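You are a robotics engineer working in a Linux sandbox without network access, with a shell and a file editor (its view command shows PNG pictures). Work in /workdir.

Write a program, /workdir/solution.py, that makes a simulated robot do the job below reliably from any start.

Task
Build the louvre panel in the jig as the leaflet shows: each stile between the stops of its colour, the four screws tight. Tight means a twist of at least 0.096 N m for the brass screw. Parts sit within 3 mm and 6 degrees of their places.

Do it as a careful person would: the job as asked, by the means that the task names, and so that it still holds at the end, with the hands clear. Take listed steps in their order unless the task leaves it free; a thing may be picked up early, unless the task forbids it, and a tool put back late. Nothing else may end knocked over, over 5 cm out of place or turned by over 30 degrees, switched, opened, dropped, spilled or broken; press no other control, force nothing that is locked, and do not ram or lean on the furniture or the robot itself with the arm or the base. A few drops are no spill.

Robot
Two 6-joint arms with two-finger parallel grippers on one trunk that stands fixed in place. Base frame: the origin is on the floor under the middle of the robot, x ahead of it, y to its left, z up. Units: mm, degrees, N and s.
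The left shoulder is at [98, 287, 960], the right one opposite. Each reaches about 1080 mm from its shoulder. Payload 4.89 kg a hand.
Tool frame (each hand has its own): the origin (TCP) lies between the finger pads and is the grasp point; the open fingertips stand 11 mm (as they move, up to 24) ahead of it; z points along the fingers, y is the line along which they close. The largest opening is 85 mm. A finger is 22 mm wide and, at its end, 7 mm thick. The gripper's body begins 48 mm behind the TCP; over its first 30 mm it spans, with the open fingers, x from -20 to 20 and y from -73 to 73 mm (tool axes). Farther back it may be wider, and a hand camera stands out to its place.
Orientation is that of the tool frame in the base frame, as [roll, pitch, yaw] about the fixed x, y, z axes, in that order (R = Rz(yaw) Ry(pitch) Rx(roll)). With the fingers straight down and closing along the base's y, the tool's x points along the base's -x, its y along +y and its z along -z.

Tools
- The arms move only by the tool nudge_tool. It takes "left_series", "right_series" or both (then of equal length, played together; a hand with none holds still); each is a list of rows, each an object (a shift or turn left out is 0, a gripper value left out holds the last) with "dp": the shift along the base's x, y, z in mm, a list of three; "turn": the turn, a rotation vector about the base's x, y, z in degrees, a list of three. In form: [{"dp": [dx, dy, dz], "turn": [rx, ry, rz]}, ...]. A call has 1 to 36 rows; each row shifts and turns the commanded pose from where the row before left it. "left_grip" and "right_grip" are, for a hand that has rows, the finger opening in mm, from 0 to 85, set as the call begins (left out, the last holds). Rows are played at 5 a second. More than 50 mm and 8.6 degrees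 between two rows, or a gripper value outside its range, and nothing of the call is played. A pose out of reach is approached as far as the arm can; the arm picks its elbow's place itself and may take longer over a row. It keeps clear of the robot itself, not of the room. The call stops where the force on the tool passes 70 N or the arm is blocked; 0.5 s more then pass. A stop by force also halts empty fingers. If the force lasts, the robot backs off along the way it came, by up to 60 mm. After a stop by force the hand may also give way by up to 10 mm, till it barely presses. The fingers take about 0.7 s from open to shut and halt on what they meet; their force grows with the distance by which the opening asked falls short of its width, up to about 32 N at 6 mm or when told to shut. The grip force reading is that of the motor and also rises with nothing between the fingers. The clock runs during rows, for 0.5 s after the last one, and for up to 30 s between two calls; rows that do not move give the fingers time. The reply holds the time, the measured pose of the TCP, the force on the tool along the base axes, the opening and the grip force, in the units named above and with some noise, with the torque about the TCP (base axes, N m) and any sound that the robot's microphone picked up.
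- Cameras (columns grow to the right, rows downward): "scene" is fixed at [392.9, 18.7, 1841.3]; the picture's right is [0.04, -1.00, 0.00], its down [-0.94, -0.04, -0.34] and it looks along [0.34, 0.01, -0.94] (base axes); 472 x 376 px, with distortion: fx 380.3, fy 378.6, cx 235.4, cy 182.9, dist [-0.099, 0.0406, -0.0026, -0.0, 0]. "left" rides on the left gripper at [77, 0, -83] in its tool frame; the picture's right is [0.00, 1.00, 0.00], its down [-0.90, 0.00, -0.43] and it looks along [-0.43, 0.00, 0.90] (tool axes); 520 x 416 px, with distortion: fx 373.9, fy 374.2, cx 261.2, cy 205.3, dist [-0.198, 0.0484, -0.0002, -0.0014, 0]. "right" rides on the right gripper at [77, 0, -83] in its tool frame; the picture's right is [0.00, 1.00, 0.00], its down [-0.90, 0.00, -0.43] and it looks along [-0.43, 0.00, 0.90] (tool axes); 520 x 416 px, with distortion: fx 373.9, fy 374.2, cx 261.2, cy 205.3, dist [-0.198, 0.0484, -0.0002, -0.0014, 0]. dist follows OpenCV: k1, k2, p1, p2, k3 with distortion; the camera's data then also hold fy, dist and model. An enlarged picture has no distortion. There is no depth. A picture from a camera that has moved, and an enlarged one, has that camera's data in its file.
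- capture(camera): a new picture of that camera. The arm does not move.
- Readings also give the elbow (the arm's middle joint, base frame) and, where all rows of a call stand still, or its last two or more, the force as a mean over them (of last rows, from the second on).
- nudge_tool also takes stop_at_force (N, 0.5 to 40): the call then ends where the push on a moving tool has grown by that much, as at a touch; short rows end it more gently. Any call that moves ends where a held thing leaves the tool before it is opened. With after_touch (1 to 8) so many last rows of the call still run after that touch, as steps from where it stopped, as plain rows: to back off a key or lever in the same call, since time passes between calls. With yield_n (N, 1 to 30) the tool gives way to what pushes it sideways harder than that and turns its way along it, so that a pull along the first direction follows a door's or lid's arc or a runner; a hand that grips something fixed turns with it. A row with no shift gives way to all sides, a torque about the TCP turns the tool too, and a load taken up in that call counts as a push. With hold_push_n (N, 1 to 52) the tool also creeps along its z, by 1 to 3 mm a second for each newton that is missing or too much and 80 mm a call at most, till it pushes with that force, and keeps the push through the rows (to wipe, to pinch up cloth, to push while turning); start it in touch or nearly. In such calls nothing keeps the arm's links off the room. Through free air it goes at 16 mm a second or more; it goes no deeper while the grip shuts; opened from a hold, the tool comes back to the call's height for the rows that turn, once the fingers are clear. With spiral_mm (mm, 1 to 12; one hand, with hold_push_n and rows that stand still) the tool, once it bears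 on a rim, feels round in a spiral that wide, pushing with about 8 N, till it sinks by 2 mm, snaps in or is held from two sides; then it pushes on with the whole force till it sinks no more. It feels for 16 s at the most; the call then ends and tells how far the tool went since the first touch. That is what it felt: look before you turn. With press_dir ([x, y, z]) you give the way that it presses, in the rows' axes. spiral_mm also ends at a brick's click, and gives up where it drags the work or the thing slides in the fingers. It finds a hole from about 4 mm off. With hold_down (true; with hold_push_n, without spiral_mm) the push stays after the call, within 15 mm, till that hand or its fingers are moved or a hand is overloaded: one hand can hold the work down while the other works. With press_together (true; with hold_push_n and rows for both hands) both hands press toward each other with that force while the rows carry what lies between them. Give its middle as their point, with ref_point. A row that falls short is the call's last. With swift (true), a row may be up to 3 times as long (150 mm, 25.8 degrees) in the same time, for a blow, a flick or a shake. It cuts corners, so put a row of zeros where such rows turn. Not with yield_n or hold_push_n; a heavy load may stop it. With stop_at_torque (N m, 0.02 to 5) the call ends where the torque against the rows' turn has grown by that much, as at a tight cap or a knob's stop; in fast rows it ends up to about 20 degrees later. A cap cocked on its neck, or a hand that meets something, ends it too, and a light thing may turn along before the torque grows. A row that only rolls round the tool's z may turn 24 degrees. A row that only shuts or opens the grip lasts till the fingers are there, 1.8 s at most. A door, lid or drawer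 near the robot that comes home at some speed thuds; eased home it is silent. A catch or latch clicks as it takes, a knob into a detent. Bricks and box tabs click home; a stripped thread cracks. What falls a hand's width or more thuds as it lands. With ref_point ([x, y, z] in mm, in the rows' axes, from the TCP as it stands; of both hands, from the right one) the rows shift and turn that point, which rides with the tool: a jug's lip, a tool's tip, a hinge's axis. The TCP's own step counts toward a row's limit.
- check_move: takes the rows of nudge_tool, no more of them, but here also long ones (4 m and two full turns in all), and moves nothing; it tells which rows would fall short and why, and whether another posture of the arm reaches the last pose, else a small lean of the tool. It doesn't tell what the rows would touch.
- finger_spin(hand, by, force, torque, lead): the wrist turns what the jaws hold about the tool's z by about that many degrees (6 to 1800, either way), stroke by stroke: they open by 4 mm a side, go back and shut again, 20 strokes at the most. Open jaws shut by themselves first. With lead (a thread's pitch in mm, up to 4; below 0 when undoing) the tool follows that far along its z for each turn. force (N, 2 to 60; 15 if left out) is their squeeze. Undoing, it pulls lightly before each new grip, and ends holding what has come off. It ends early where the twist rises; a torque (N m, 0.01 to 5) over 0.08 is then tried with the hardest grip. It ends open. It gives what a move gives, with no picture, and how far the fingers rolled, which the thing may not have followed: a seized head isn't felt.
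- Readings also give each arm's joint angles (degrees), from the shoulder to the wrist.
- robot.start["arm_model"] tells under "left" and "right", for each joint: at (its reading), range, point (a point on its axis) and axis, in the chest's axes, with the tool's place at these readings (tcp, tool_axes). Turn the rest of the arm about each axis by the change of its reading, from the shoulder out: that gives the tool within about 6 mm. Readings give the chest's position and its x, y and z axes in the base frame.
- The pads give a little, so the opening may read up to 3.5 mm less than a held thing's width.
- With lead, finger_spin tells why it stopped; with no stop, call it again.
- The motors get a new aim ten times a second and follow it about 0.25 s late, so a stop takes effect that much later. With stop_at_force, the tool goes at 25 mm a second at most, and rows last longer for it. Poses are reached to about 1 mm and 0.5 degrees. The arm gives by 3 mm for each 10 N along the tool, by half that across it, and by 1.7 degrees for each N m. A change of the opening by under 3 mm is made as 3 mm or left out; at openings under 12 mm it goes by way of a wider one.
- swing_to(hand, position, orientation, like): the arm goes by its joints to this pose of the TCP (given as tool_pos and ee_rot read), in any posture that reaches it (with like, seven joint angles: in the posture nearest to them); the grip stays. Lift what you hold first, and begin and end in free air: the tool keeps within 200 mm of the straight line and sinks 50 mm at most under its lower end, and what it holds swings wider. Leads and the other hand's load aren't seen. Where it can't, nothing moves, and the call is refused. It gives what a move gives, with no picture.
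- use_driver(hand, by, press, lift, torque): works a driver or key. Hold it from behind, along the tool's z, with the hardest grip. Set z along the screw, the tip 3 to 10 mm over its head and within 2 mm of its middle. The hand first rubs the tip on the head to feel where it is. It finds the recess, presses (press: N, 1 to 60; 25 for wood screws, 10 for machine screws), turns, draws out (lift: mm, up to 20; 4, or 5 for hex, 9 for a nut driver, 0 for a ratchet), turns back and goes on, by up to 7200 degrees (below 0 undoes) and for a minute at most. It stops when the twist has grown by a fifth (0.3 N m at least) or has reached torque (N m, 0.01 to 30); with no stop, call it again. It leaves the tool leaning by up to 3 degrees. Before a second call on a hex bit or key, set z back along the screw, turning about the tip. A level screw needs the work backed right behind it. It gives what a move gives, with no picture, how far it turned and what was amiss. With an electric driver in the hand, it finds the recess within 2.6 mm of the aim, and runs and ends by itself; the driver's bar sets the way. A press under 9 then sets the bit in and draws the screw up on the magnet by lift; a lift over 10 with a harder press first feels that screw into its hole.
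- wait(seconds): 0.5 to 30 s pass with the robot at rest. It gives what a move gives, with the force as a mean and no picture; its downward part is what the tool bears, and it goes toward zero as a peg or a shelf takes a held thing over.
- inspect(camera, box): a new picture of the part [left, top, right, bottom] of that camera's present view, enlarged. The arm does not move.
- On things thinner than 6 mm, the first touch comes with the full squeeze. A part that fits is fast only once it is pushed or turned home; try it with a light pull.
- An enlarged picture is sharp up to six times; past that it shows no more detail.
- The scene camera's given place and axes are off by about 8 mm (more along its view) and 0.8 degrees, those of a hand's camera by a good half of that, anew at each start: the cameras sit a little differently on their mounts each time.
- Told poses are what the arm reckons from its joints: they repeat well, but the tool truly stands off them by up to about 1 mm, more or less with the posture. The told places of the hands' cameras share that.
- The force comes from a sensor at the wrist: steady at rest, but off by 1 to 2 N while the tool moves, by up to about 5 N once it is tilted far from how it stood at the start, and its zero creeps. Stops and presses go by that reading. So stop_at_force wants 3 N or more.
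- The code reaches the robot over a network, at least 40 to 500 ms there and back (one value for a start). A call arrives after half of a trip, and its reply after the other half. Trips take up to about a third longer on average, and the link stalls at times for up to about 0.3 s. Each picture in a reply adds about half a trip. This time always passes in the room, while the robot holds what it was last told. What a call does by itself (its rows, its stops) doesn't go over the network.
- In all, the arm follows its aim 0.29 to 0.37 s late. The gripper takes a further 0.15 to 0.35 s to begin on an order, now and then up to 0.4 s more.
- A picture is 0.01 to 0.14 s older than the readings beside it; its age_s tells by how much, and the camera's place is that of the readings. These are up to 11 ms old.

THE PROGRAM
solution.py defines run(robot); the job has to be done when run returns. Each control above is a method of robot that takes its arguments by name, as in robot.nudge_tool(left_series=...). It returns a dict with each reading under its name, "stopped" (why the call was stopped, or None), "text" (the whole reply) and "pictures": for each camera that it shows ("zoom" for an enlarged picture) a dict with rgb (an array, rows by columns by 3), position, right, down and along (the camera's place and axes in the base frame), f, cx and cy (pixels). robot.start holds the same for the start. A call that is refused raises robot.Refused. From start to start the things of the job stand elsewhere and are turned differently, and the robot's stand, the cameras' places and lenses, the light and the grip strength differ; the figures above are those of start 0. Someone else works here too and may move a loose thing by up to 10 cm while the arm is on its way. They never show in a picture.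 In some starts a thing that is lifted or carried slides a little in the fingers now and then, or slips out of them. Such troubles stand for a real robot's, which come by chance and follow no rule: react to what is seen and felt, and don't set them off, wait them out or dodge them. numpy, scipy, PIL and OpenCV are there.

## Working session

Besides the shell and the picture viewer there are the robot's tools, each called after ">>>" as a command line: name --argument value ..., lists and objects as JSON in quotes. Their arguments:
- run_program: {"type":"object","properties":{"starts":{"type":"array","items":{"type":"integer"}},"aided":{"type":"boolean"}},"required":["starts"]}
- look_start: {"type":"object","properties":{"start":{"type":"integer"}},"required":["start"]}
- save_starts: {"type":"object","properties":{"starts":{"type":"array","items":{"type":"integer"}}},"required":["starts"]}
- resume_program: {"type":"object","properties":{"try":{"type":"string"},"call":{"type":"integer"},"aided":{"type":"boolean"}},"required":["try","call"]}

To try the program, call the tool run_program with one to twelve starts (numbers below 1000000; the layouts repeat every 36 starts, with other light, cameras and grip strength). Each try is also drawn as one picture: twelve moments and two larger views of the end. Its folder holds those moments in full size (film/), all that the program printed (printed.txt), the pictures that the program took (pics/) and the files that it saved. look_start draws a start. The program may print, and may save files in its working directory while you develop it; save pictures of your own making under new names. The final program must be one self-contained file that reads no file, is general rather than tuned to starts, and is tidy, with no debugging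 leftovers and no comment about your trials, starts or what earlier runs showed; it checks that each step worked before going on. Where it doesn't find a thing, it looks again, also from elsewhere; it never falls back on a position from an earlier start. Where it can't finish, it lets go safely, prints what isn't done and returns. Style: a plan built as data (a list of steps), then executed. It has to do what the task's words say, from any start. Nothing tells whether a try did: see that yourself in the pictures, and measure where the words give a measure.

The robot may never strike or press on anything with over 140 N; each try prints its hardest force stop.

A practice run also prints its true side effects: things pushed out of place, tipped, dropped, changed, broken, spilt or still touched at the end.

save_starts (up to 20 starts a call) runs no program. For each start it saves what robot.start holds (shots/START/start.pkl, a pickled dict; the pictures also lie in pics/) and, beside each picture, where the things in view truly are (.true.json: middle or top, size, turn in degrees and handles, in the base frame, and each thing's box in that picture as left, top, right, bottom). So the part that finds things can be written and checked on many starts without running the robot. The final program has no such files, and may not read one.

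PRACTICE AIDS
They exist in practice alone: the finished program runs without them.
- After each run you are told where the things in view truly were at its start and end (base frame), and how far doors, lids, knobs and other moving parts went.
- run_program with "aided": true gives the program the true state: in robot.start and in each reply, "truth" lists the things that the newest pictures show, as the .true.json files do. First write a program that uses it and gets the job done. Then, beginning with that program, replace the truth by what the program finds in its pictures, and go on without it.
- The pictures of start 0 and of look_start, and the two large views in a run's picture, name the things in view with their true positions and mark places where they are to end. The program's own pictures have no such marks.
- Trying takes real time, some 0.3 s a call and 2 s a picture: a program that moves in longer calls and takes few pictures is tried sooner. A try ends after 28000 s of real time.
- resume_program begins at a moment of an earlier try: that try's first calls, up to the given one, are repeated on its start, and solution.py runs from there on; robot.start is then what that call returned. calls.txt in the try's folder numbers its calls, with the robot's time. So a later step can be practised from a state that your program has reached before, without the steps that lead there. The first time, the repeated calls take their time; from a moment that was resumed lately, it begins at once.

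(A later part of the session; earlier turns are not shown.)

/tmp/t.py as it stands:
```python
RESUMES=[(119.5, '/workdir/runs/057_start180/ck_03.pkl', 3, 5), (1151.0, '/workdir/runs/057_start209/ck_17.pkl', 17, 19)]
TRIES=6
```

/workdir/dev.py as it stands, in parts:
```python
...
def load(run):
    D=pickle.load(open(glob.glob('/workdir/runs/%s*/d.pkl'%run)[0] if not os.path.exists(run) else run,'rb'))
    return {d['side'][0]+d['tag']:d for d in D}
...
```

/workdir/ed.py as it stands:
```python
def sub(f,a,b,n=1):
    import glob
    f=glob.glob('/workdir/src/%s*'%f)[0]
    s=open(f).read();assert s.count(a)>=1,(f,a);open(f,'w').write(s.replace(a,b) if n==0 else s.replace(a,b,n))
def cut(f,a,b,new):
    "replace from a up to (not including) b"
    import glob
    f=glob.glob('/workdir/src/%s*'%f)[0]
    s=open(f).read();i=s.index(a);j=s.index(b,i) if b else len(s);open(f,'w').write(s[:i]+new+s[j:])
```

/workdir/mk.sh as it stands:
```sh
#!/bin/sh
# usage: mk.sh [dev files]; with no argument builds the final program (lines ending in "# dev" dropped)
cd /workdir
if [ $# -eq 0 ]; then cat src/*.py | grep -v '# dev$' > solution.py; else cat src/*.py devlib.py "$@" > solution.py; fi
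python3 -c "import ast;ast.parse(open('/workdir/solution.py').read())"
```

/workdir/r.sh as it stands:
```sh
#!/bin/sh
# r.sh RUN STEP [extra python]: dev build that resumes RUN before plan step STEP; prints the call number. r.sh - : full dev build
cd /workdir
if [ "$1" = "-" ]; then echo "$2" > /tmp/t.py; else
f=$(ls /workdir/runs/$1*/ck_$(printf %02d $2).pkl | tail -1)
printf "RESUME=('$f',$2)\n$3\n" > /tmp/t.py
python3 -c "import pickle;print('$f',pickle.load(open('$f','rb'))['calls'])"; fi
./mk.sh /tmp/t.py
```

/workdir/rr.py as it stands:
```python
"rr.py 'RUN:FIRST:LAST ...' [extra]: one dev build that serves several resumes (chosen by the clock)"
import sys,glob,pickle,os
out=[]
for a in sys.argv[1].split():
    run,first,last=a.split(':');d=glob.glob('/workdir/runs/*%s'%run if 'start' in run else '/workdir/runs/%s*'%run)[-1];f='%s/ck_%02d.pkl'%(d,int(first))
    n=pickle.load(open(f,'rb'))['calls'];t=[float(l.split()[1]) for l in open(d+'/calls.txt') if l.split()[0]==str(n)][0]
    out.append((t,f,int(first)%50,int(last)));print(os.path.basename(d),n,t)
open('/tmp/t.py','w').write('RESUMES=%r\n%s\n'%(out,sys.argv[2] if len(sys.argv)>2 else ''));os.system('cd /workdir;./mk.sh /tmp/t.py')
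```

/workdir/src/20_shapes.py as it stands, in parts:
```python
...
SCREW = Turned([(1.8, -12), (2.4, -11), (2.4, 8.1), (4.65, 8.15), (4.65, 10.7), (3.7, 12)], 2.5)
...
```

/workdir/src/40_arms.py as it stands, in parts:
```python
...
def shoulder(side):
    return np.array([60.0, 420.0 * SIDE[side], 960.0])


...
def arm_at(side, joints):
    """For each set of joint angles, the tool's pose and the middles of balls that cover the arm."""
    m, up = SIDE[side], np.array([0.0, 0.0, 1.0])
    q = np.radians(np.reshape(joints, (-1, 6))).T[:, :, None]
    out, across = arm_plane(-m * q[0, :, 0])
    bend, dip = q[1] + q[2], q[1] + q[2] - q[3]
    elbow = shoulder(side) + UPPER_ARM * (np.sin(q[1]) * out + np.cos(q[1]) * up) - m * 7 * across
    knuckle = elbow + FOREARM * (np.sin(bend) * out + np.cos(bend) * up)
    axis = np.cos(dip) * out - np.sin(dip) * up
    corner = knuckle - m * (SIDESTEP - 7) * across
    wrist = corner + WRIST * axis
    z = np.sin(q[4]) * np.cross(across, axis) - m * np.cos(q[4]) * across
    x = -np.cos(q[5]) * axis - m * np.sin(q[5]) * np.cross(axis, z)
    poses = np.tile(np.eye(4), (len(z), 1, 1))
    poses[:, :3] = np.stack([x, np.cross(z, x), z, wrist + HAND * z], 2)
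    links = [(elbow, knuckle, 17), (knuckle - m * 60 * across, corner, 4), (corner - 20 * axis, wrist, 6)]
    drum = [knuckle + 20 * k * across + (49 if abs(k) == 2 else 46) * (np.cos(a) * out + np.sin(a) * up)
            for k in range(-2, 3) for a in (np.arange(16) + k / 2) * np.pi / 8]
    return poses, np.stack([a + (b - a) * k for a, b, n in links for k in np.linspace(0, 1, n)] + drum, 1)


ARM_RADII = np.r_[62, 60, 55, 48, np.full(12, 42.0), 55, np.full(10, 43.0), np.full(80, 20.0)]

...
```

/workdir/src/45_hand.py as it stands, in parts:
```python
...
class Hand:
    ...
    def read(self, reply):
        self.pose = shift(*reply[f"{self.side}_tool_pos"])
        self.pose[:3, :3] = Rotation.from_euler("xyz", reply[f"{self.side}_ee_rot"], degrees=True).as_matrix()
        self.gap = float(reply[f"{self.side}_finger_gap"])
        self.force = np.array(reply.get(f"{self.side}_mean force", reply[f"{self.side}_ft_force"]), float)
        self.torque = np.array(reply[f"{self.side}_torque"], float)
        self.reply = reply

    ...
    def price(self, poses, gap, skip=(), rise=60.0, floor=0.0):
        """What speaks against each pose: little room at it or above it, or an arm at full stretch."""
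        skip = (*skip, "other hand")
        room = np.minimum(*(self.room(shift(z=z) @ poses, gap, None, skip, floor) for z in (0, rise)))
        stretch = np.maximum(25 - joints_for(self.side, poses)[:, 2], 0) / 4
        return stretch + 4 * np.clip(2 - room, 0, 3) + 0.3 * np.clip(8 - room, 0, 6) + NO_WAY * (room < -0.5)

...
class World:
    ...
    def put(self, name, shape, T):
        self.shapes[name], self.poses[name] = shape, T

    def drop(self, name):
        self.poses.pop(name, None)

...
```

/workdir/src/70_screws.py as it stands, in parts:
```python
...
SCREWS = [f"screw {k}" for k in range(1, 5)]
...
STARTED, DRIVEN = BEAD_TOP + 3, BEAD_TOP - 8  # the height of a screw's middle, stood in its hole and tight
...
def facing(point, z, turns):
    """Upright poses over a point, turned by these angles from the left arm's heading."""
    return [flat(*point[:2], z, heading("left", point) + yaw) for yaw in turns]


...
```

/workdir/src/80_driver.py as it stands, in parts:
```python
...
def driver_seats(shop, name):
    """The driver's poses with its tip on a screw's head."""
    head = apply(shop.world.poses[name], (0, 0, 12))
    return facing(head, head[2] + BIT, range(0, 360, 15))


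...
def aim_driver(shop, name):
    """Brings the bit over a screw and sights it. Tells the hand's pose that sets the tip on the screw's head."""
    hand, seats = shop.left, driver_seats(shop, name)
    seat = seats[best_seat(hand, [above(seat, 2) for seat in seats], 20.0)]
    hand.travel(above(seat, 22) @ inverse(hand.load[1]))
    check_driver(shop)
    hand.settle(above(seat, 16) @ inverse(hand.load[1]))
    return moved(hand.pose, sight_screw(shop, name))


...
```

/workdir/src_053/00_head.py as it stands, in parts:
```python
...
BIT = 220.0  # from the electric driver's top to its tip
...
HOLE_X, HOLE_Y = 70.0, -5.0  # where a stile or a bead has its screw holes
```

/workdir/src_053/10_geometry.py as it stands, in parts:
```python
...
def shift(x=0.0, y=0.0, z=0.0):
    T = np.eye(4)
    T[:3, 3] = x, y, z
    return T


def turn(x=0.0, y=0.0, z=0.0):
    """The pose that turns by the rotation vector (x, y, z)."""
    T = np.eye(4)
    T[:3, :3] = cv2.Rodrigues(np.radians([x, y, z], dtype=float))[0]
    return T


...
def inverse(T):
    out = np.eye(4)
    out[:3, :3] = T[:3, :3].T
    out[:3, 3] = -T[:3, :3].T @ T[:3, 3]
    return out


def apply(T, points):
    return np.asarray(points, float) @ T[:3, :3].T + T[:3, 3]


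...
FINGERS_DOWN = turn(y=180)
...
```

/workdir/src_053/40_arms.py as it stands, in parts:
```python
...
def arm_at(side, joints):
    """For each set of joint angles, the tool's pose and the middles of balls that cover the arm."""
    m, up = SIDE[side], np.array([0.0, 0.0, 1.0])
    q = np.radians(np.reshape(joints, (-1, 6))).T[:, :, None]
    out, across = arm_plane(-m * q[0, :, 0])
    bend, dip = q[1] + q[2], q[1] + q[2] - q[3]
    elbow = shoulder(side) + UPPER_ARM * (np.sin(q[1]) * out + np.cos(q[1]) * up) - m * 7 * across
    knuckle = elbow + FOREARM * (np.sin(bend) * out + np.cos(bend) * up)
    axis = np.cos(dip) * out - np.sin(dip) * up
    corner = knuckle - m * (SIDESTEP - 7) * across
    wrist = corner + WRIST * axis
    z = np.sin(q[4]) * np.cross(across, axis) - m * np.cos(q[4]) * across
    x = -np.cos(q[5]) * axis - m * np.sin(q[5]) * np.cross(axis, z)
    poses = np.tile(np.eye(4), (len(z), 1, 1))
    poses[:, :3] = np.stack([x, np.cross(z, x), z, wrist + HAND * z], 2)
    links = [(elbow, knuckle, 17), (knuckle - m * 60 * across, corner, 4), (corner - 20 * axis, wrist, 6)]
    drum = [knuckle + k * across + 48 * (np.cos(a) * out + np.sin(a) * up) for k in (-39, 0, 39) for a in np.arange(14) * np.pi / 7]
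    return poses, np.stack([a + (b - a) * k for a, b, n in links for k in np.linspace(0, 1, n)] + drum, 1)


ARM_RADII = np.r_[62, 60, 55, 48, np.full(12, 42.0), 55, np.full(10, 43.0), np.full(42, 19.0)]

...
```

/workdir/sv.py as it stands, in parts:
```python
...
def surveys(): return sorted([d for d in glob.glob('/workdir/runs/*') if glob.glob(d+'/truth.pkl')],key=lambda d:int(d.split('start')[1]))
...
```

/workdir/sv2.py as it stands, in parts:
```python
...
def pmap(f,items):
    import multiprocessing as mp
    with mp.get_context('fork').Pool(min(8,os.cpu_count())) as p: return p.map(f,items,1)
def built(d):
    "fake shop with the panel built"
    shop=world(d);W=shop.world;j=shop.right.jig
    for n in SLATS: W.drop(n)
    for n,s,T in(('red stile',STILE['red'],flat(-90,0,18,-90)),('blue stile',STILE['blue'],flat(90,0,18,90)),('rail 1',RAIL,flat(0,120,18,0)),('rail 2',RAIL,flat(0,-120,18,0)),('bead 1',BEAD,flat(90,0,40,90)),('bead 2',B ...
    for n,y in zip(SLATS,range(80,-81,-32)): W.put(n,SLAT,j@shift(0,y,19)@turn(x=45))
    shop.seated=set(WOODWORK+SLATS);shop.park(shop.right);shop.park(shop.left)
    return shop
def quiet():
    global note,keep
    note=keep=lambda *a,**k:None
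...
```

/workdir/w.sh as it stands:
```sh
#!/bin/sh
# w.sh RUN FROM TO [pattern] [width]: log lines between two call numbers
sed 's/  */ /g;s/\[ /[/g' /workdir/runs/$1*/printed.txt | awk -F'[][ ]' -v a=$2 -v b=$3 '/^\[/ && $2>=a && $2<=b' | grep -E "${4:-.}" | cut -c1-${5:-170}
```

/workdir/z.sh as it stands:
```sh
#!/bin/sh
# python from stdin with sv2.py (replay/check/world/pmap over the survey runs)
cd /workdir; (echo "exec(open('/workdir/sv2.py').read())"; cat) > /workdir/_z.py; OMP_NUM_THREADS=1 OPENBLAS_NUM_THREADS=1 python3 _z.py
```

```bash
cd /workdir && ./w.sh 058_start180 60 150 '' 150 | grep -v 'found\|^\s*$' | head -50; ./w.sh 059_start209 640 800 'standing|TROUBLE|DONE|refit screw [0-9]|STANDS' 150
```

```text
[69 0] resumed /workdir/runs/057_start180/ck_03.pkl
[72 125] refit red stile 0.90 0.80 <[795.8 -177.4 758.8] r[0.2 -0. -0.7]> [0.25 0.13 -0.05 0.13 0.07 -0.02]
[72 125] grasp red stile 0.24 30.00 40.00 <[-0. 0. 16.7] r[180. 0. 180.]>
[76 132] refit red stile 0.95 0.88 <[796. -178. 758.7] r[-0. -0. -0.6]> [0.21 -0.57 0.74 -0. -0.04 0.05]
[78 136] gripped 39.70 [-0.5 0.1 1.6] [0.21 0.32 23.6 0.1 0.1 0.03]
[81 140] TROUBLE lay the red stile the fingers did not close on the red stile None None
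[96 166] refit red stile 0.87 0.78 <[858.4 -194.5 758.6] r[0.2 0.1 -0.9]> [0.03 0.31 -0.29 0.15 0.02 -0.03]
[96 166] grasp red stile 100.00
[96 166] grasp red stile 10.00 30.00 40.00 <[105.8 0. 25. ] r[180. 8. 180.]>
[100 174] refit red stile 0.84 0.67 <[858.5 -195.1 758.3] r[-0. -0. -0.7]> [0.18 -0.56 0.26 -0.01 -0.03 0.11]
[102 179] gripped 30.10 [-0.31 -0.33 -0.06] [0.26 0.06 0.1 -0.1 -0.1 -0.27]
[104 182] grasp red stile 0.00 30.00 40.00 <[-0. 0. 23.7] r[180. 0. 180.]>
[104 182] grasp red stile 0.00 30.00 40.00 <[-0. 0. 23.7] r[180. 0. 180.]>
[104 182] grasp red stile 0.00 30.00 40.00 <[-0. 0. 23.7] r[180. 0. 180.]>
[107 194] set down red stile [-0.4 -0.5 1.6] <[777.7 29.9 770.3] r[0. -0. 89.8]>
[121 222] refit red stile 0.89 0.80 <[777.8 30.1 770.8] r[0.1 -0.1 90. ]> [-0.23 -0.09 0.28 -0.01 0.1 -0.04]
[121 222] grasp red stile 0.00 30.00 40.00 <[-0. 0. 16.7] r[180. 0. 180.]>
[125 230] refit red stile 0.95 0.88 <[778.1 30.4 771. ] r[-0. -0. 90.]> [0.28 0.28 0.97 0.05 -0. -0.03]
[128 237] gripped 30.10 [0.07 0.24 0.72] [0.73 -0.51 -0.5 0.1 -0.1 0.13]
[133 248] load 30.10 0.98 0.96 [-0.03 0.09 0.72 -0.15 -0.01 0.01]
[135 251] down False [-0.4 0.1 -0.9] [0.1 0.01 0.01] [2.18 -0.48 45.62 0.25 -0.02 -0.28]
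[136 255] down False [-0.5 0.4 -0.7] [0.06 0. 0. ] [2.58 -0.38 37.62 0.25 -0.02 -0.28]
[137 258] down False [-0.5 -0.2 -0.2] [0.14 0.01 0.02] [2.28 -0.48 5.12 0.25 -0.12 -0.28]
[138 260] down True [-0.1 0.1 1.6] [0.02 0.01 0.03] [2.38 -0.28 3.82 0.05 -0.11 -0.28]
[139 262] down True [-0.1 -0.3 1.3] [0.11 0.02 0.01] [2.48 -0.18 3.72 0.15 -0.11 -0.28]
[141 265] against [1.1 -0.7 -0.3] [-0.12 0.12 5.22 0.15 -0.01 0.02]
[142 268] down True [0.2 0. 1.4] [-0.05 0.07 -0.13] [0.08 0.12 0.72 0.15 -0.01 -0.18]
[147 276] refit red stile 0.84 0.67 <[688. 50. 771.] r[0. -0. -90.1]> [0.3 0.03 0.33 -0.15 -0.01 0.05]
[147 276] MISS red stile [0.54 0.2 0. 0.22 0.2 0. ]
[148 278] DONE 3 lay the red stile tries 1 cpu 14.54
[651 1160] standing [0. 0.07 1. 0. ]
[655 1165] refit screw 3 0.73 0.65 <[953.9 286.7 756. ] r[-0. -0. -8.5]> [-0.69 0.23 -0. -0.01 -0.03 -0. ]
[671 1191] STANDS screw 3 0.55 0.83 [0.14 0.53 -0.12] 0.14
[672 1192] DONE 17 stand screw 3 in its hole tries 0 cpu 1.50
[678 1201] standing [0. 0.07 0.04 0. ]
[688 1222] refit screw 4 1.00 0.98 <[893.8 282.3 743.5] r[1.1 83. -165. ]> [-0.85 -0.02 0.1 -0.01 -0. -0.05]
[713 1260] STANDS screw 4 1.00 0.93 [0. 0.34 -0.05] 0.19
[714 1261] DONE 18 stand screw 4 in its hole tries 0 cpu 7.28
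[714 1261] ALL DONE
```

```bash
cd /workdir; for r in 030 035 048 053 057; do for f in runs/${r}_*/printed.txt; do echo "$(dirname $f | cut -d/ -f2): $(grep TROUBLE $f | grep -E 'slipped|did not close|shifted|not where|not show where' | sed -E 's/^\[([0-9]+) ([0-9]+)\] TROUBLE .* the ([a-z]+ [a-z0-9]+|driver) (has slipped|has shifted|is not where|does not show).*/\2s:\3:\4;/; s/^\[([0-9]+) ([0-9]+)\].*did not close on the (.*) None None/\2s:\3:noclose;/' | tr '\n' ' ' | cut -c1-200)"; done; done | grep -v ': $'
```

```text
030_start25: 420s:rail 2:has slipped; 517s:rail 2:has slipped; 1339s:bead 1:has slipped; 
030_start33: 1219s:screw 4:noclose; 
035_start104: 155s:bead 1:has slipped; 1600s:screw 4:does not show; 
035_start105: 1059s:slat 6:is not where; 1119s:slat 6:is not where; 1486s:screw 2:noclose; 1534s:screw 2:noclose; 1581s:screw 2:noclose; 1629s:screw 2:noclose; 1675s:screw 2:noclose; 1701s:screw 3:noclose; 1750s:sc
035_start73: 250s:rail 1:noclose; 1261s:screw 4:noclose; 1322s:screw 4:noclose; 1379s:screw 4:noclose; 1438s:screw 4:noclose; 1497s:screw 4:noclose; 1506s:electric driver:is not where; 
035_start75: 1218s:screw 3:noclose; 
035_start88: 1233s:electric driver:is not where; 1285s:driver:does not show; 
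035_start91: 1054s:slat 6:does not show; 
035_start92: 1554s:electric driver:is not where; 
035_start93: 870s:bead 1:noclose; 1480s:electric driver:is not where; 
035_start97: 1229s:electric driver:is not where; 
048_start109: 492s:slat 2:is not where; 1107s:bead 2:has slipped; 1531s:screw 3:noclose; 
048_start114: 253s:rail 1:noclose; 
048_start124: 163s:red stile:has slipped; 294s:blue stile:has slipped; 622s:rail 1:has slipped; 
048_start130: 221s:red stile:has slipped; 384s:red stile:does not show; 471s:red stile:has slipped; 
048_start140: 197s:red stile:does not show; 
048_start141: 1499s:screw 4:does not show; 
053_start146: 1122s:screw 4:has slipped; 
053_start149: 131s:red stile:does not show; 725s:slat 4:does not show; 1146s:bead 2:has slipped; 
053_start151: 1328s:screw 1:has slipped; 1631s:screw 4:has slipped; 
053_start153: 1257s:screw 4:has slipped; 
053_start156: 515s:slat 3:does not show; 
053_start159: 157s:red stile:has slipped; 224s:red stile:has slipped; 
057_start180: 139s:red stile:noclose; 
057_start203: 1102s:screw 3:has slipped; 
057_start204: 1516s:driver:does not show; 
057_start206: 136s:red stile:noclose; 1345s:screw 4:does not show; 
057_start207: 818s:slat 6:does not show; 1278s:electric driver:is not where; 
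057_start209: 1166s:screw 3:does not show; 1502s:screw 4:does not show; 
```

```bash
cd /workdir && python3 rr.py "057_start180:3:4" "TRIES=6;_wg=woodwork_grasps;woodwork_grasps=lambda s,T,d=(25,18,12),r=3:_wg(s,T,d,3)"; tail -3 solution.py
```

```text
057_start180 69 119.5
RESUMES=();RESUME=None;LAST=99;SKIP=();GO_ON=False
RESUMES=[(119.5, '/workdir/runs/057_start180/ck_03.pkl', 3, 4)]
TRIES=6;_wg=woodwork_grasps;woodwork_grasps=lambda s,T,d=(25,18,12),r=3:_wg(s,T,d,3)
```

>>> resume_program --try "057_start180" --call 69 --aided true

```text
start 180: the program ran to its end; ended at 264 s after 74 calls; force stops 0; side effects: none; picture: runs/060_start180/film.png
truly, at the start (base frame, mm): red-tipped stile middle [796.0, -178.0, 758.0], turned -1.0 degrees; louvre rail middle [849.0, -435.0, 758.0], turned -84.0 degrees; cover bead middle [757.0, -305.0, 754.0], turned 0.0 degrees; blue-tipped stile middle [808.0, -233.0, 758.0], turned -180.0 degrees; louvre rail middle [729.0, -519.0, 758.0], turned 80.0 degrees; cover bead middle [758.0, -367.0, 754.0], turned 0.0 degrees; louvre slat middle [724.0, 445.0, 767.0], turned -90.0 degrees; louvre slat middle [725.0, 413.0, 767.0], turned -90.0 degrees; louvre slat middle [726.0, 381.0, 767.0], turned -90.0 degrees; louvre slat middle [727.0, 349.0, 767.0], turned -90.0 degrees; louvre slat middle [728.0, 317.0, 767.0], turned -90.0 degrees; louvre slat middle [729.0, 285.0, 767.0], turned -90.0 degrees; brass screw middle [849.0, 411.0, 743.0], turned -167.0 degrees; brass screw middle [909.0, 381.0, 756.0], turned -91.0 degrees; brass screw middle [908.0, 331.0, 756.0], turned -91.0 degrees; brass screw middle [907.0, 281.0, 756.0], turned -91.0 degrees
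truly, at the end (base frame, mm): red-tipped stile middle [688.0, 50.0, 770.0], turned -90.0 degrees; louvre rail middle [849.0, -435.0, 758.0], turned -84.0 degrees; cover bead middle [757.0, -305.0, 754.0], turned 0.0 degrees; blue-tipped stile middle [808.0, -233.0, 758.0], turned -180.0 degrees; louvre rail middle [729.0, -519.0, 758.0], turned 80.0 degrees; cover bead middle [758.0, -367.0, 754.0], turned 0.0 degrees; louvre slat middle [724.0, 445.0, 767.0], turned -90.0 degrees; louvre slat middle [725.0, 413.0, 767.0], turned -90.0 degrees; louvre slat middle [726.0, 381.0, 767.0], turned -90.0 degrees; louvre slat middle [727.0, 349.0, 767.0], turned -90.0 degrees; louvre slat middle [728.0, 317.0, 767.0], turned -90.0 degrees; louvre slat middle [729.0, 285.0, 767.0], turned -90.0 degrees; brass screw middle [849.0, 411.0, 743.0], turned -167.0 degrees; brass screw middle [909.0, 381.0, 756.0], turned -91.0 degrees; brass screw middle [908.0, 331.0, 756.0], turned -91.0 degrees; brass screw middle [907.0, 281.0, 756.0], turned -91.0 degrees
```

```bash
cd /workdir && ./w.sh 060_start180 60 250 'PUSH|TROUBLE|DONE|found red|found blue|grasp|Error|STOP' 150
```

```text
[72 125] grasp red stile 0.18 30.00 40.00 <[-0. 0. 16.7] r[180. 0. 180.]>
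[81 140] TROUBLE lay the red stile the fingers did not close on the red stile None None
[93 156] found red stile <[858.3 -194.9 759.2] r[0. 0.1 -0.8]>
[93 156] found blue stile <[807. -232.9 759.5] r[0.3 0. 0.1]>
[96 167] grasp red stile 100.00
[96 167] grasp red stile 100.00
[96 167] PUSH 1.50 <[698.5 -192.3 767.1] r[180. 0. 179.1]> [1. -0.01 0. ]
[102 184] TROUBLE lay the red stile there is no way to grip the red stile None None
[114 200] found red stile <[914.8 -195.8 758.8] r[0. 0. -0.9]>
[114 200] found blue stile <[807.3 -232.9 758.7] r[0.1 -0. 0.1]>
[117 211] grasp red stile 7.40 30.00 40.00 <[60.5 0. 18.8] r[180. 16. 180.]>
[143 264] DONE 3 lay the red stile tries 2 cpu 16.08
[143 264] ALL DONE
```

```bash
cd /workdir; rm -rf src_061; cp -r src src_061; ./z.sh < sim_d.py 2>&1 | cut -c1-150 | head -40; ./r.sh - "GO_ON=True;TRIES=6"
```

```text
36 g1 h3 h2 h2 h2
37 g2 h3 h2 h1 h2
38 g1 h1 h1 h1 h2
39 g1 h1 h1 h1 h2
40 g0 h3 h2 h1 h2
41 g2 h3 h2 h1 h2
42 g1 h1 h1 h2 h2
43 g0 h3 h2 h1 h2
44 g2 h3 h2 h1 h2
45 g1 h3 h2 h1 h2
46 g1 h3 h2 h1 h2
47 g2 h3 h2 h1 h2
48 g1 h1 h1 h1 h2
49 g2 h2 h2 h2 h2
50 g0 h3 h2 h2 h2
51 g0 h1 h1 h1 h2
52 g1 h3 h2 h2 h2
53 g0 h3 h2 h1 h2
54 g1 h3 h2 h1 h2
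55 g0 h3 h2 h2 h2
56 !0/75g100 !!screw 1:there is no way to grip the screw 1 g2 h3 h2 h1 h2
57 !0/75g100 !!screw 1:there is no way to grip the screw 1 g2 h3 h1 h1 h1
58 g2 h3 h2 !!screw 3:no free way for the left hand h2
59 g1 h1 h1 h1 h2
60 g2 h3 h2 h3 h2
61 g2 h3 h3 h2 h2
62 g2 h3 h2 h1 h2
63 g0 h3 h2 h1 h2
64 g0 h3 h2 h1 h2
65 g2 h3 h2 h1 h2
66 g1 h1 h1 h1 h2
67 g2 h3 h2 h1 h2
68 g1 h3 h2 h2 h2
69 g2 h3 h2 h1 h2
70 g0 h1 h1 h2 h2
71 g1 h1 h1 h1 h2
```

```bash
cd /workdir && cat sim_d.py; cp src/40_arms.py /tmp/40_new.py; cp src_053/40_arms.py /tmp/40_053.py; diff /tmp/40_053.py /tmp/40_new.py | head -30; python3 - <<'E'
s=open('/workdir/src/40_arms.py').read()
s=s.replace('''[knuckle + 20 * k * across + (49 if abs(k) == 2 else 46) * (np.cos(a) * out + np.sin(a) * up)
            for k in range(-2, 3) for a in (np.arange(16) + k / 2) * np.pi / 8]''','[knuckle + k * across + 48 * (np.cos(a) * out + np.sin(a) * up) for k in (-39, 0, 39) for a in np.arange(14) * np.pi / 7]').replace('np.full(80, 20.0)','np.full(42, 19.0)')
open('/workdir/src/40_arms.py','w').write(s)
E
./z.sh < sim_d.py 2>&1 | grep '!' ; cp /tmp/40_new.py src/40_arms.py
```

```text
def sim(d):
    quiet();shop=built(d);hand=L=shop.left;r=shop.right;W=shop.world;log=[]
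    for h in(L,r): h.look=lambda:None;h.rest=lambda *a:None;h.force=np.zeros(3)
    W.refit=lambda *a:True
    def grip(o): hand.gap=G[0] if o==0 else o
    hand.grip=grip;G=[9]
    global note
    note=lambda *a:log.append('g%.0f'%a[2]) if a[0]=='grasp' else log.append('h%.0f'%a[1]) if a[0]=='hold' else None
    def attempt(tag,f):
        try: f()
        except Trouble as t: log.append('!!'+tag+':'+str(t))
    for k,(name,(side,end)) in enumerate(zip(SCREWS,itertools.product((1,-1),(-1,1)))):
        def f():
            place=apply(hand.jig,(95*side,HOLE_X*end,44));W.put(name,SCREW,shift(*place[:2],STARTED));T=W.poses.pop(name)
            try:
                look_down_at(shop,place,160)
                if k in(0,2): straighten_bead(shop,side)
                seats=facing(place,STARTED,range(-45,46,15))
                if 'screw block' not in W.poses: return
                B=W.poses['screw block'];hand.look_at(apply(B,(0,0,15)),220,tilt=20)
                for x in(-75,-25,25,75):
                    W.put(name,SCREW,facing(apply(B,(x,0,0)),BENCH+16,[0])[0])
                    options = [(abs(lean - 15) / 8 + abs(yaw) / 30, 9.0, turn(z=yaw) @ head_grasp(lean)) for lean in (0,10, 16, 22, 28, 33, 37) for yaw in (0, -25, 25, -50, 50,-75,75)]
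                    c=choose_grasp(hand,name,options,seats,30.);g=log.pop()
                    if float(g[1:])>15: log.append('!%d/%d%s'%(k,x,g))
                take(hand,name,c,0,30.);seat=seats[best_seat(hand,[above(s,1) for s in seats],30.)];hand.travel(above(seat,21)@inverse(hand.load[1]));hand.line(above(hand.aim,-21));leave(hand,30.)
            finally: W.put(name,SCREW,T);hand.held=hand.load=None
        attempt(name,f)
    G[0]=42
    def g():
        if 'driver' not in W.poses: return
        pick_driver(shop)
        for name in SCREWS:
            def f():
                shop.park(r)
                way=best_seat(L,[above(seat,2) for seat in driver_seats(shop,name)],20.)
                L.travel(above(driver_seats(shop,name)[way],16)@inverse(L.load[1]))
                [r.look_at(apply(W.poses[name], (0, 0, 22)), 200, yaw, 50, (0, -15, 15)) for yaw in (25, 95)]
                L.line(above(L.aim,-28))
                hold_bead(shop,name);r.line(above(r.aim,24));shop.park(r);L.line(above(L.aim,32))
            attempt(name,f)
        L.travel(above(flat(*apply(W.poses['tool block'],(HOLDER,0,226.5)),shop.driver_yaw),85)@inverse(L.load[1]))
    attempt('driver',g)
    return d[-2:]+' '+' '.join(log)
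print('\n'.join(pmap(sim,surveys())))
69c69,70
<     drum = [knuckle + k * across + 48 * (np.cos(a) * out + np.sin(a) * up) for k in (-39, 0, 39) for a in np.arange(14) * np.pi / 7]
---
>     drum = [knuckle + 20 * k * across + (49 if abs(k) == 2 else 46) * (np.cos(a) * out + np.sin(a) * up)
>             for k in range(-2, 3) for a in (np.arange(16) + k / 2) * np.pi / 8]
73c74
< ARM_RADII = np.r_[62, 60, 55, 48, np.full(12, 42.0), 55, np.full(10, 43.0), np.full(42, 19.0)]
---
> ARM_RADII = np.r_[62, 60, 55, 48, np.full(12, 42.0), 55, np.full(10, 43.0), np.full(80, 20.0)]
94,95c95,96
< def gaps_to(points, radii, things):
<     """For each row of balls, the least gap to the boxes of these (shape, pose) pairs."""
---
> def gaps_to(points, radii, things, floor=0.0):
>     """For each row of balls, the least gap to those boxes of these (shape, pose) pairs that rise above a floor."""
103,106c104,108
<             for a, b in zip(shape.low, shape.high):
<                 beyond = np.abs(local - ((a + b) / 2).astype(np.float32)) - ((b - a) / 2).astype(np.float32)
<                 gap = np.linalg.norm(np.maximum(beyond, 0), axis=2) + np.minimum(beyond.max(2), 0) - radii
<                 least[rows] = np.minimum(least[rows], gap.min(1))
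---
>             for middle, half in zip(np.float32(shape.high + shape.low) / 2, np.float32(shape.high - shape.low) / 2):
>                 if T[2] @ (*middle, 1) + np.abs(T[2, :3]) @ half > floor:
>                     beyond = np.abs(local - middle) - half
>                     gap = np.linalg.norm(np.maximum(beyond, 0), axis=2) + np.minimum(beyond.max(2), 0) - radii
>                     least[rows] = np.minimum(least[rows], gap.min(1))
56 !0/75g100 !!screw 1:there is no way to grip the screw 1 g2 h3 h2 h1 h2
57 !0/75g100 !!screw 1:there is no way to grip the screw 1 g2 h3 h1 h1 h1
58 g2 h3 h2 !!screw 3:no free way for the left hand h2
```

```bash
cd /workdir && sed -e 's/^print.*$/print(sim(by(58)))/' -e 's/^                L.travel(above(driver_seats(shop,name)\[way\],16)@inverse(L.load\[1\]))/                G_=above(driver_seats(shop,name)[way],22)@inverse(L.load[1]);print(name,joints_for("left",G_),L.room([G_],None,L.load),culprit(L,G_,42),L.room([L.aim],None,L.load));L.travel(G_);L.line(above(L.aim,-6))/' sim_d.py | ./z.sh
```

```text
screw 1 [[ 21.23  62.2   30.75 129.26  59.54 -34.61]] [22.] (22.0, 'screw 1', 'hand') [21.8]
screw 2 [[  9.88  56.81  35.32 103.15  45.05 -74.59]] [22.] (22.0, 'screw 2', 'hand') [20.]
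screw 3 [[ 46.16  62.23  21.33  80.81 135.94  93.83]] [-0.6] (22.0, 'screw 3', 'hand') [20.]
58 g2 h3 h2 h1 !!screw 3:no free way for the right hand !!screw 4:no free way for the right hand
```

```bash
cd /workdir && ./z.sh <<'E'
def sim(d):
    quiet();shop=built(d);hand=L=shop.left;r=shop.right;W=shop.world;out=[]
    for k,(name,(side,end)) in enumerate(zip(SCREWS,itertools.product((1,-1),(-1,1)))):
        place=apply(hand.jig,(95*side,HOLE_X*end,44));W.put(name,SCREW,shift(*place[:2],STARTED))
    W.drop('driver')
    g=shift(z=-24) @ turn(y=-46) @ FINGERS_DOWN
    for name in SCREWS:
        head = apply(W.poses[name], (0, 0, 12))
        S=np.array(facing(head, head[2] + BIT+2, range(-180, 180, 15)))
        p=L.price(S@g,46,rise=20.)
        out.append(''.join('#' if x>=100 else '.' if x<.01 else str(min(9,int(x+.99))) for x in p))
    return d[-2:]+' %d,%d '%tuple(hand.jig[:2,3])+' '.join(out)
print(' '*11+'            ^')
print('\n'.join(sorted(pmap(sim,surveys()),key=lambda s:s[3:])))
E
grep -h "^\[[0-9]* [0-9]*\] out" runs/057_*/printed.txt | sed -E 's/.*<\[([^]]*)\] r\[([^]]*)\].*/\2/' | awk '{printf "%d ",$3} NR%4==0{printf "| "}'
```

```text
                       ^
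58 777,-101 #########3.....######### ########.........####### #######............##### #####...............####
48 777,-49 #########.......######## #######1..........###### ######.............##### ####1................###
43 777,-50 #########.......######## #######1..........###### ######.............##### ####1................###
53 777,-50 #########.......######## #######1..........###### ######.............##### ####1................###
41 777,-51 #########.......######## #######1..........###### ######.............##### ####1................###
38 777,0 ########.........####### #######...........###### #####2..............#### ####.................2##
39 777,0 ########.........####### #######...........###### #####2..............#### ####.................2##
49 777,0 ########.........####### #######...........###### #####2..............#### ####.................2##
51 777,0 ########.........####### #######...........###### #####2..............#### ####.................2##
54 777,0 ########.........####### #######...........###### #####2..............#### ####.................2##
52 777,48 ########.........####### #######...........2##### #####...............#### ###...................##
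42 777,49 ########.........####### #######...........2##### #####...............#### ###...................##
68 777,49 ########.........####### #######...........2##### #####...............#### ###...................##
40 778,-49 #########.......######## #######1..........###### ######.............##### ####1................###
44 778,-49 #########.......######## #######1..........###### ######.............##### ####1................###
46 778,-49 #########.......######## #######1..........###### ######.............##### ####1................###
47 778,-50 #########.......######## #######1..........###### ######.............##### ####1................###
64 778,-50 #########.......######## #######1..........###### ######.............##### ####1................###
65 778,-50 #########.......######## #######1..........###### ######.............##### ####1................###
66 778,-50 #########.......######## #######1..........###### ######.............##### ####1................###
67 778,-50 #########.......######## #######1..........###### ######.............##### ####1................###
71 778,-50 #########.......######## #######1..........###### ######.............##### ####1................###
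45 778,-99 #########3.....######### ########.........####### #######............##### #####...............####
50 778,0 ########.........####### #######...........###### #####2..............#### ####.................2##
59 778,0 ########.........####### #######...........###### #####2..............#### ####.................2##
36 778,49 ########.........####### #######...........2##### #####...............#### ###...................##
70 778,49 ########.........####### #######...........2##### #####...............#### ###...................##
62 779,-48 #########.......######## #######1..........###### ######.............##### ####1................###
63 779,-49 #########.......######## #######1..........###### ######.............##### ####1................###
57 827,-100 ###########32########### #########.......######## #######...........###### ######.............2####
56 827,-101 ###########32########### #########.......######## #######...........###### ######.............2####
61 827,50 #########.......######## #######2.........1###### ######.............1#### ####1................###
37 828,-100 ###########32########### #########.......######## #######...........###### ######.............2####
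69 828,-100 ###########32########### #########.......######## #######...........###### ######.............2####
60 828,-50 ##########....1######### ########.........####### #######...........1##### #####...............####
55 829,0 #########1.....2######## ########.........####### ######.............##### #####...............2###
151 158 143 151 | 150 158 144 152 | 152 135 97 68 | 60 102 95 51 | 57 148 154 142 | 149 147 155 139 | 148 103 94 50 | 104 94 52 43 | 102 95 50 58 | 152 161 147 157 | 148 156 141 149 | 
```

```bash
cd /workdir && python3 - <<'E'
from ed import *
sub('80','''    hand, seats = shop.left, driver_seats(shop, name)
''','''    hand, seats = shop.left, driver_seats(shop, name)
    seats.sort(key=lambda T: (T @ inverse(hand.load[1]))[:3, 2] @ (shoulder("left") - T[:3, 3]))  # the straightest wrist first
''')
E
sed -i 's/^                way=best_seat(L,\[above(seat,2) for seat in driver_seats(shop,name)\],20.)/                S_=sorted(driver_seats(shop,name),key=lambda T: (T @ inverse(hand.load[1]))[:3, 2] @ (shoulder("left") - T[:3, 3]));way=best_seat(L,[above(seat,2) for seat in S_],20.)/; s/L.travel(above(driver_seats(shop,name)\[way\],16)@inverse(L.load\[1\]))/L.travel(above(S_[way],22)@inverse(L.load[1]));L.line(above(L.aim,-6))/' sim_d.py; ./z.sh < sim_d.py 2>&1 | cut -c1-150 | paste - - - ; ./r.sh - "GO_ON=True;TRIES=6"; rm -rf src_061; cp -r src src_061
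```

```text
36 g1 h3 h2 h2 h2	37 g2 h3 h2 h1 h2	38 g1 h3 h2 h2 h2
39 g1 h3 h2 h2 h2	40 g0 h3 h2 h1 h2	41 g2 h1 h1 h1 h1
42 g1 h3 h2 h2 h2	43 g0 h3 h2 h1 h2	44 g2 h1 h1 h1 h1
45 g1 h3 h2 h1 h2	46 g1 h3 h2 h1 h2	47 g2 h1 h1 h1 h1
48 g1 h3 h2 h1 h2	49 g2 h1 h1 h1 h1	50 g0 h3 h2 h2 h2
51 g0 h3 h2 h1 h2	52 g1 h3 h2 h2 h2	53 g0 h3 h2 h1 h2
54 g1 h3 h2 h1 h2	55 g0 h3 h2 h2 h2	56 !0/75g100 !!screw 1:there is no way to grip the screw 1 g2 h3 h2 h1 h2
57 !0/75g100 !!screw 1:there is no way to grip the screw 1 g2 h3 h2 h1 h2	58 g2 h1 h1 h1 h1	59 g1 h3 h2 h2 h2
60 g2 h1 h1 h1 h1	61 g2 h1 h2 h1 h1	62 g2 h1 h1 h1 h1
63 g0 h3 h2 h1 h2	64 g0 h3 h2 h1 h2	65 g2 h1 h1 h1 h1
66 g1 h3 h2 h1 h2	67 g2 h1 h1 h1 h1	68 g1 h3 h2 h2 h2
69 g2 h3 h2 h1 h2	70 g0 h3 h2 h2 h2	71 g1 h3 h2 h1 h2
```

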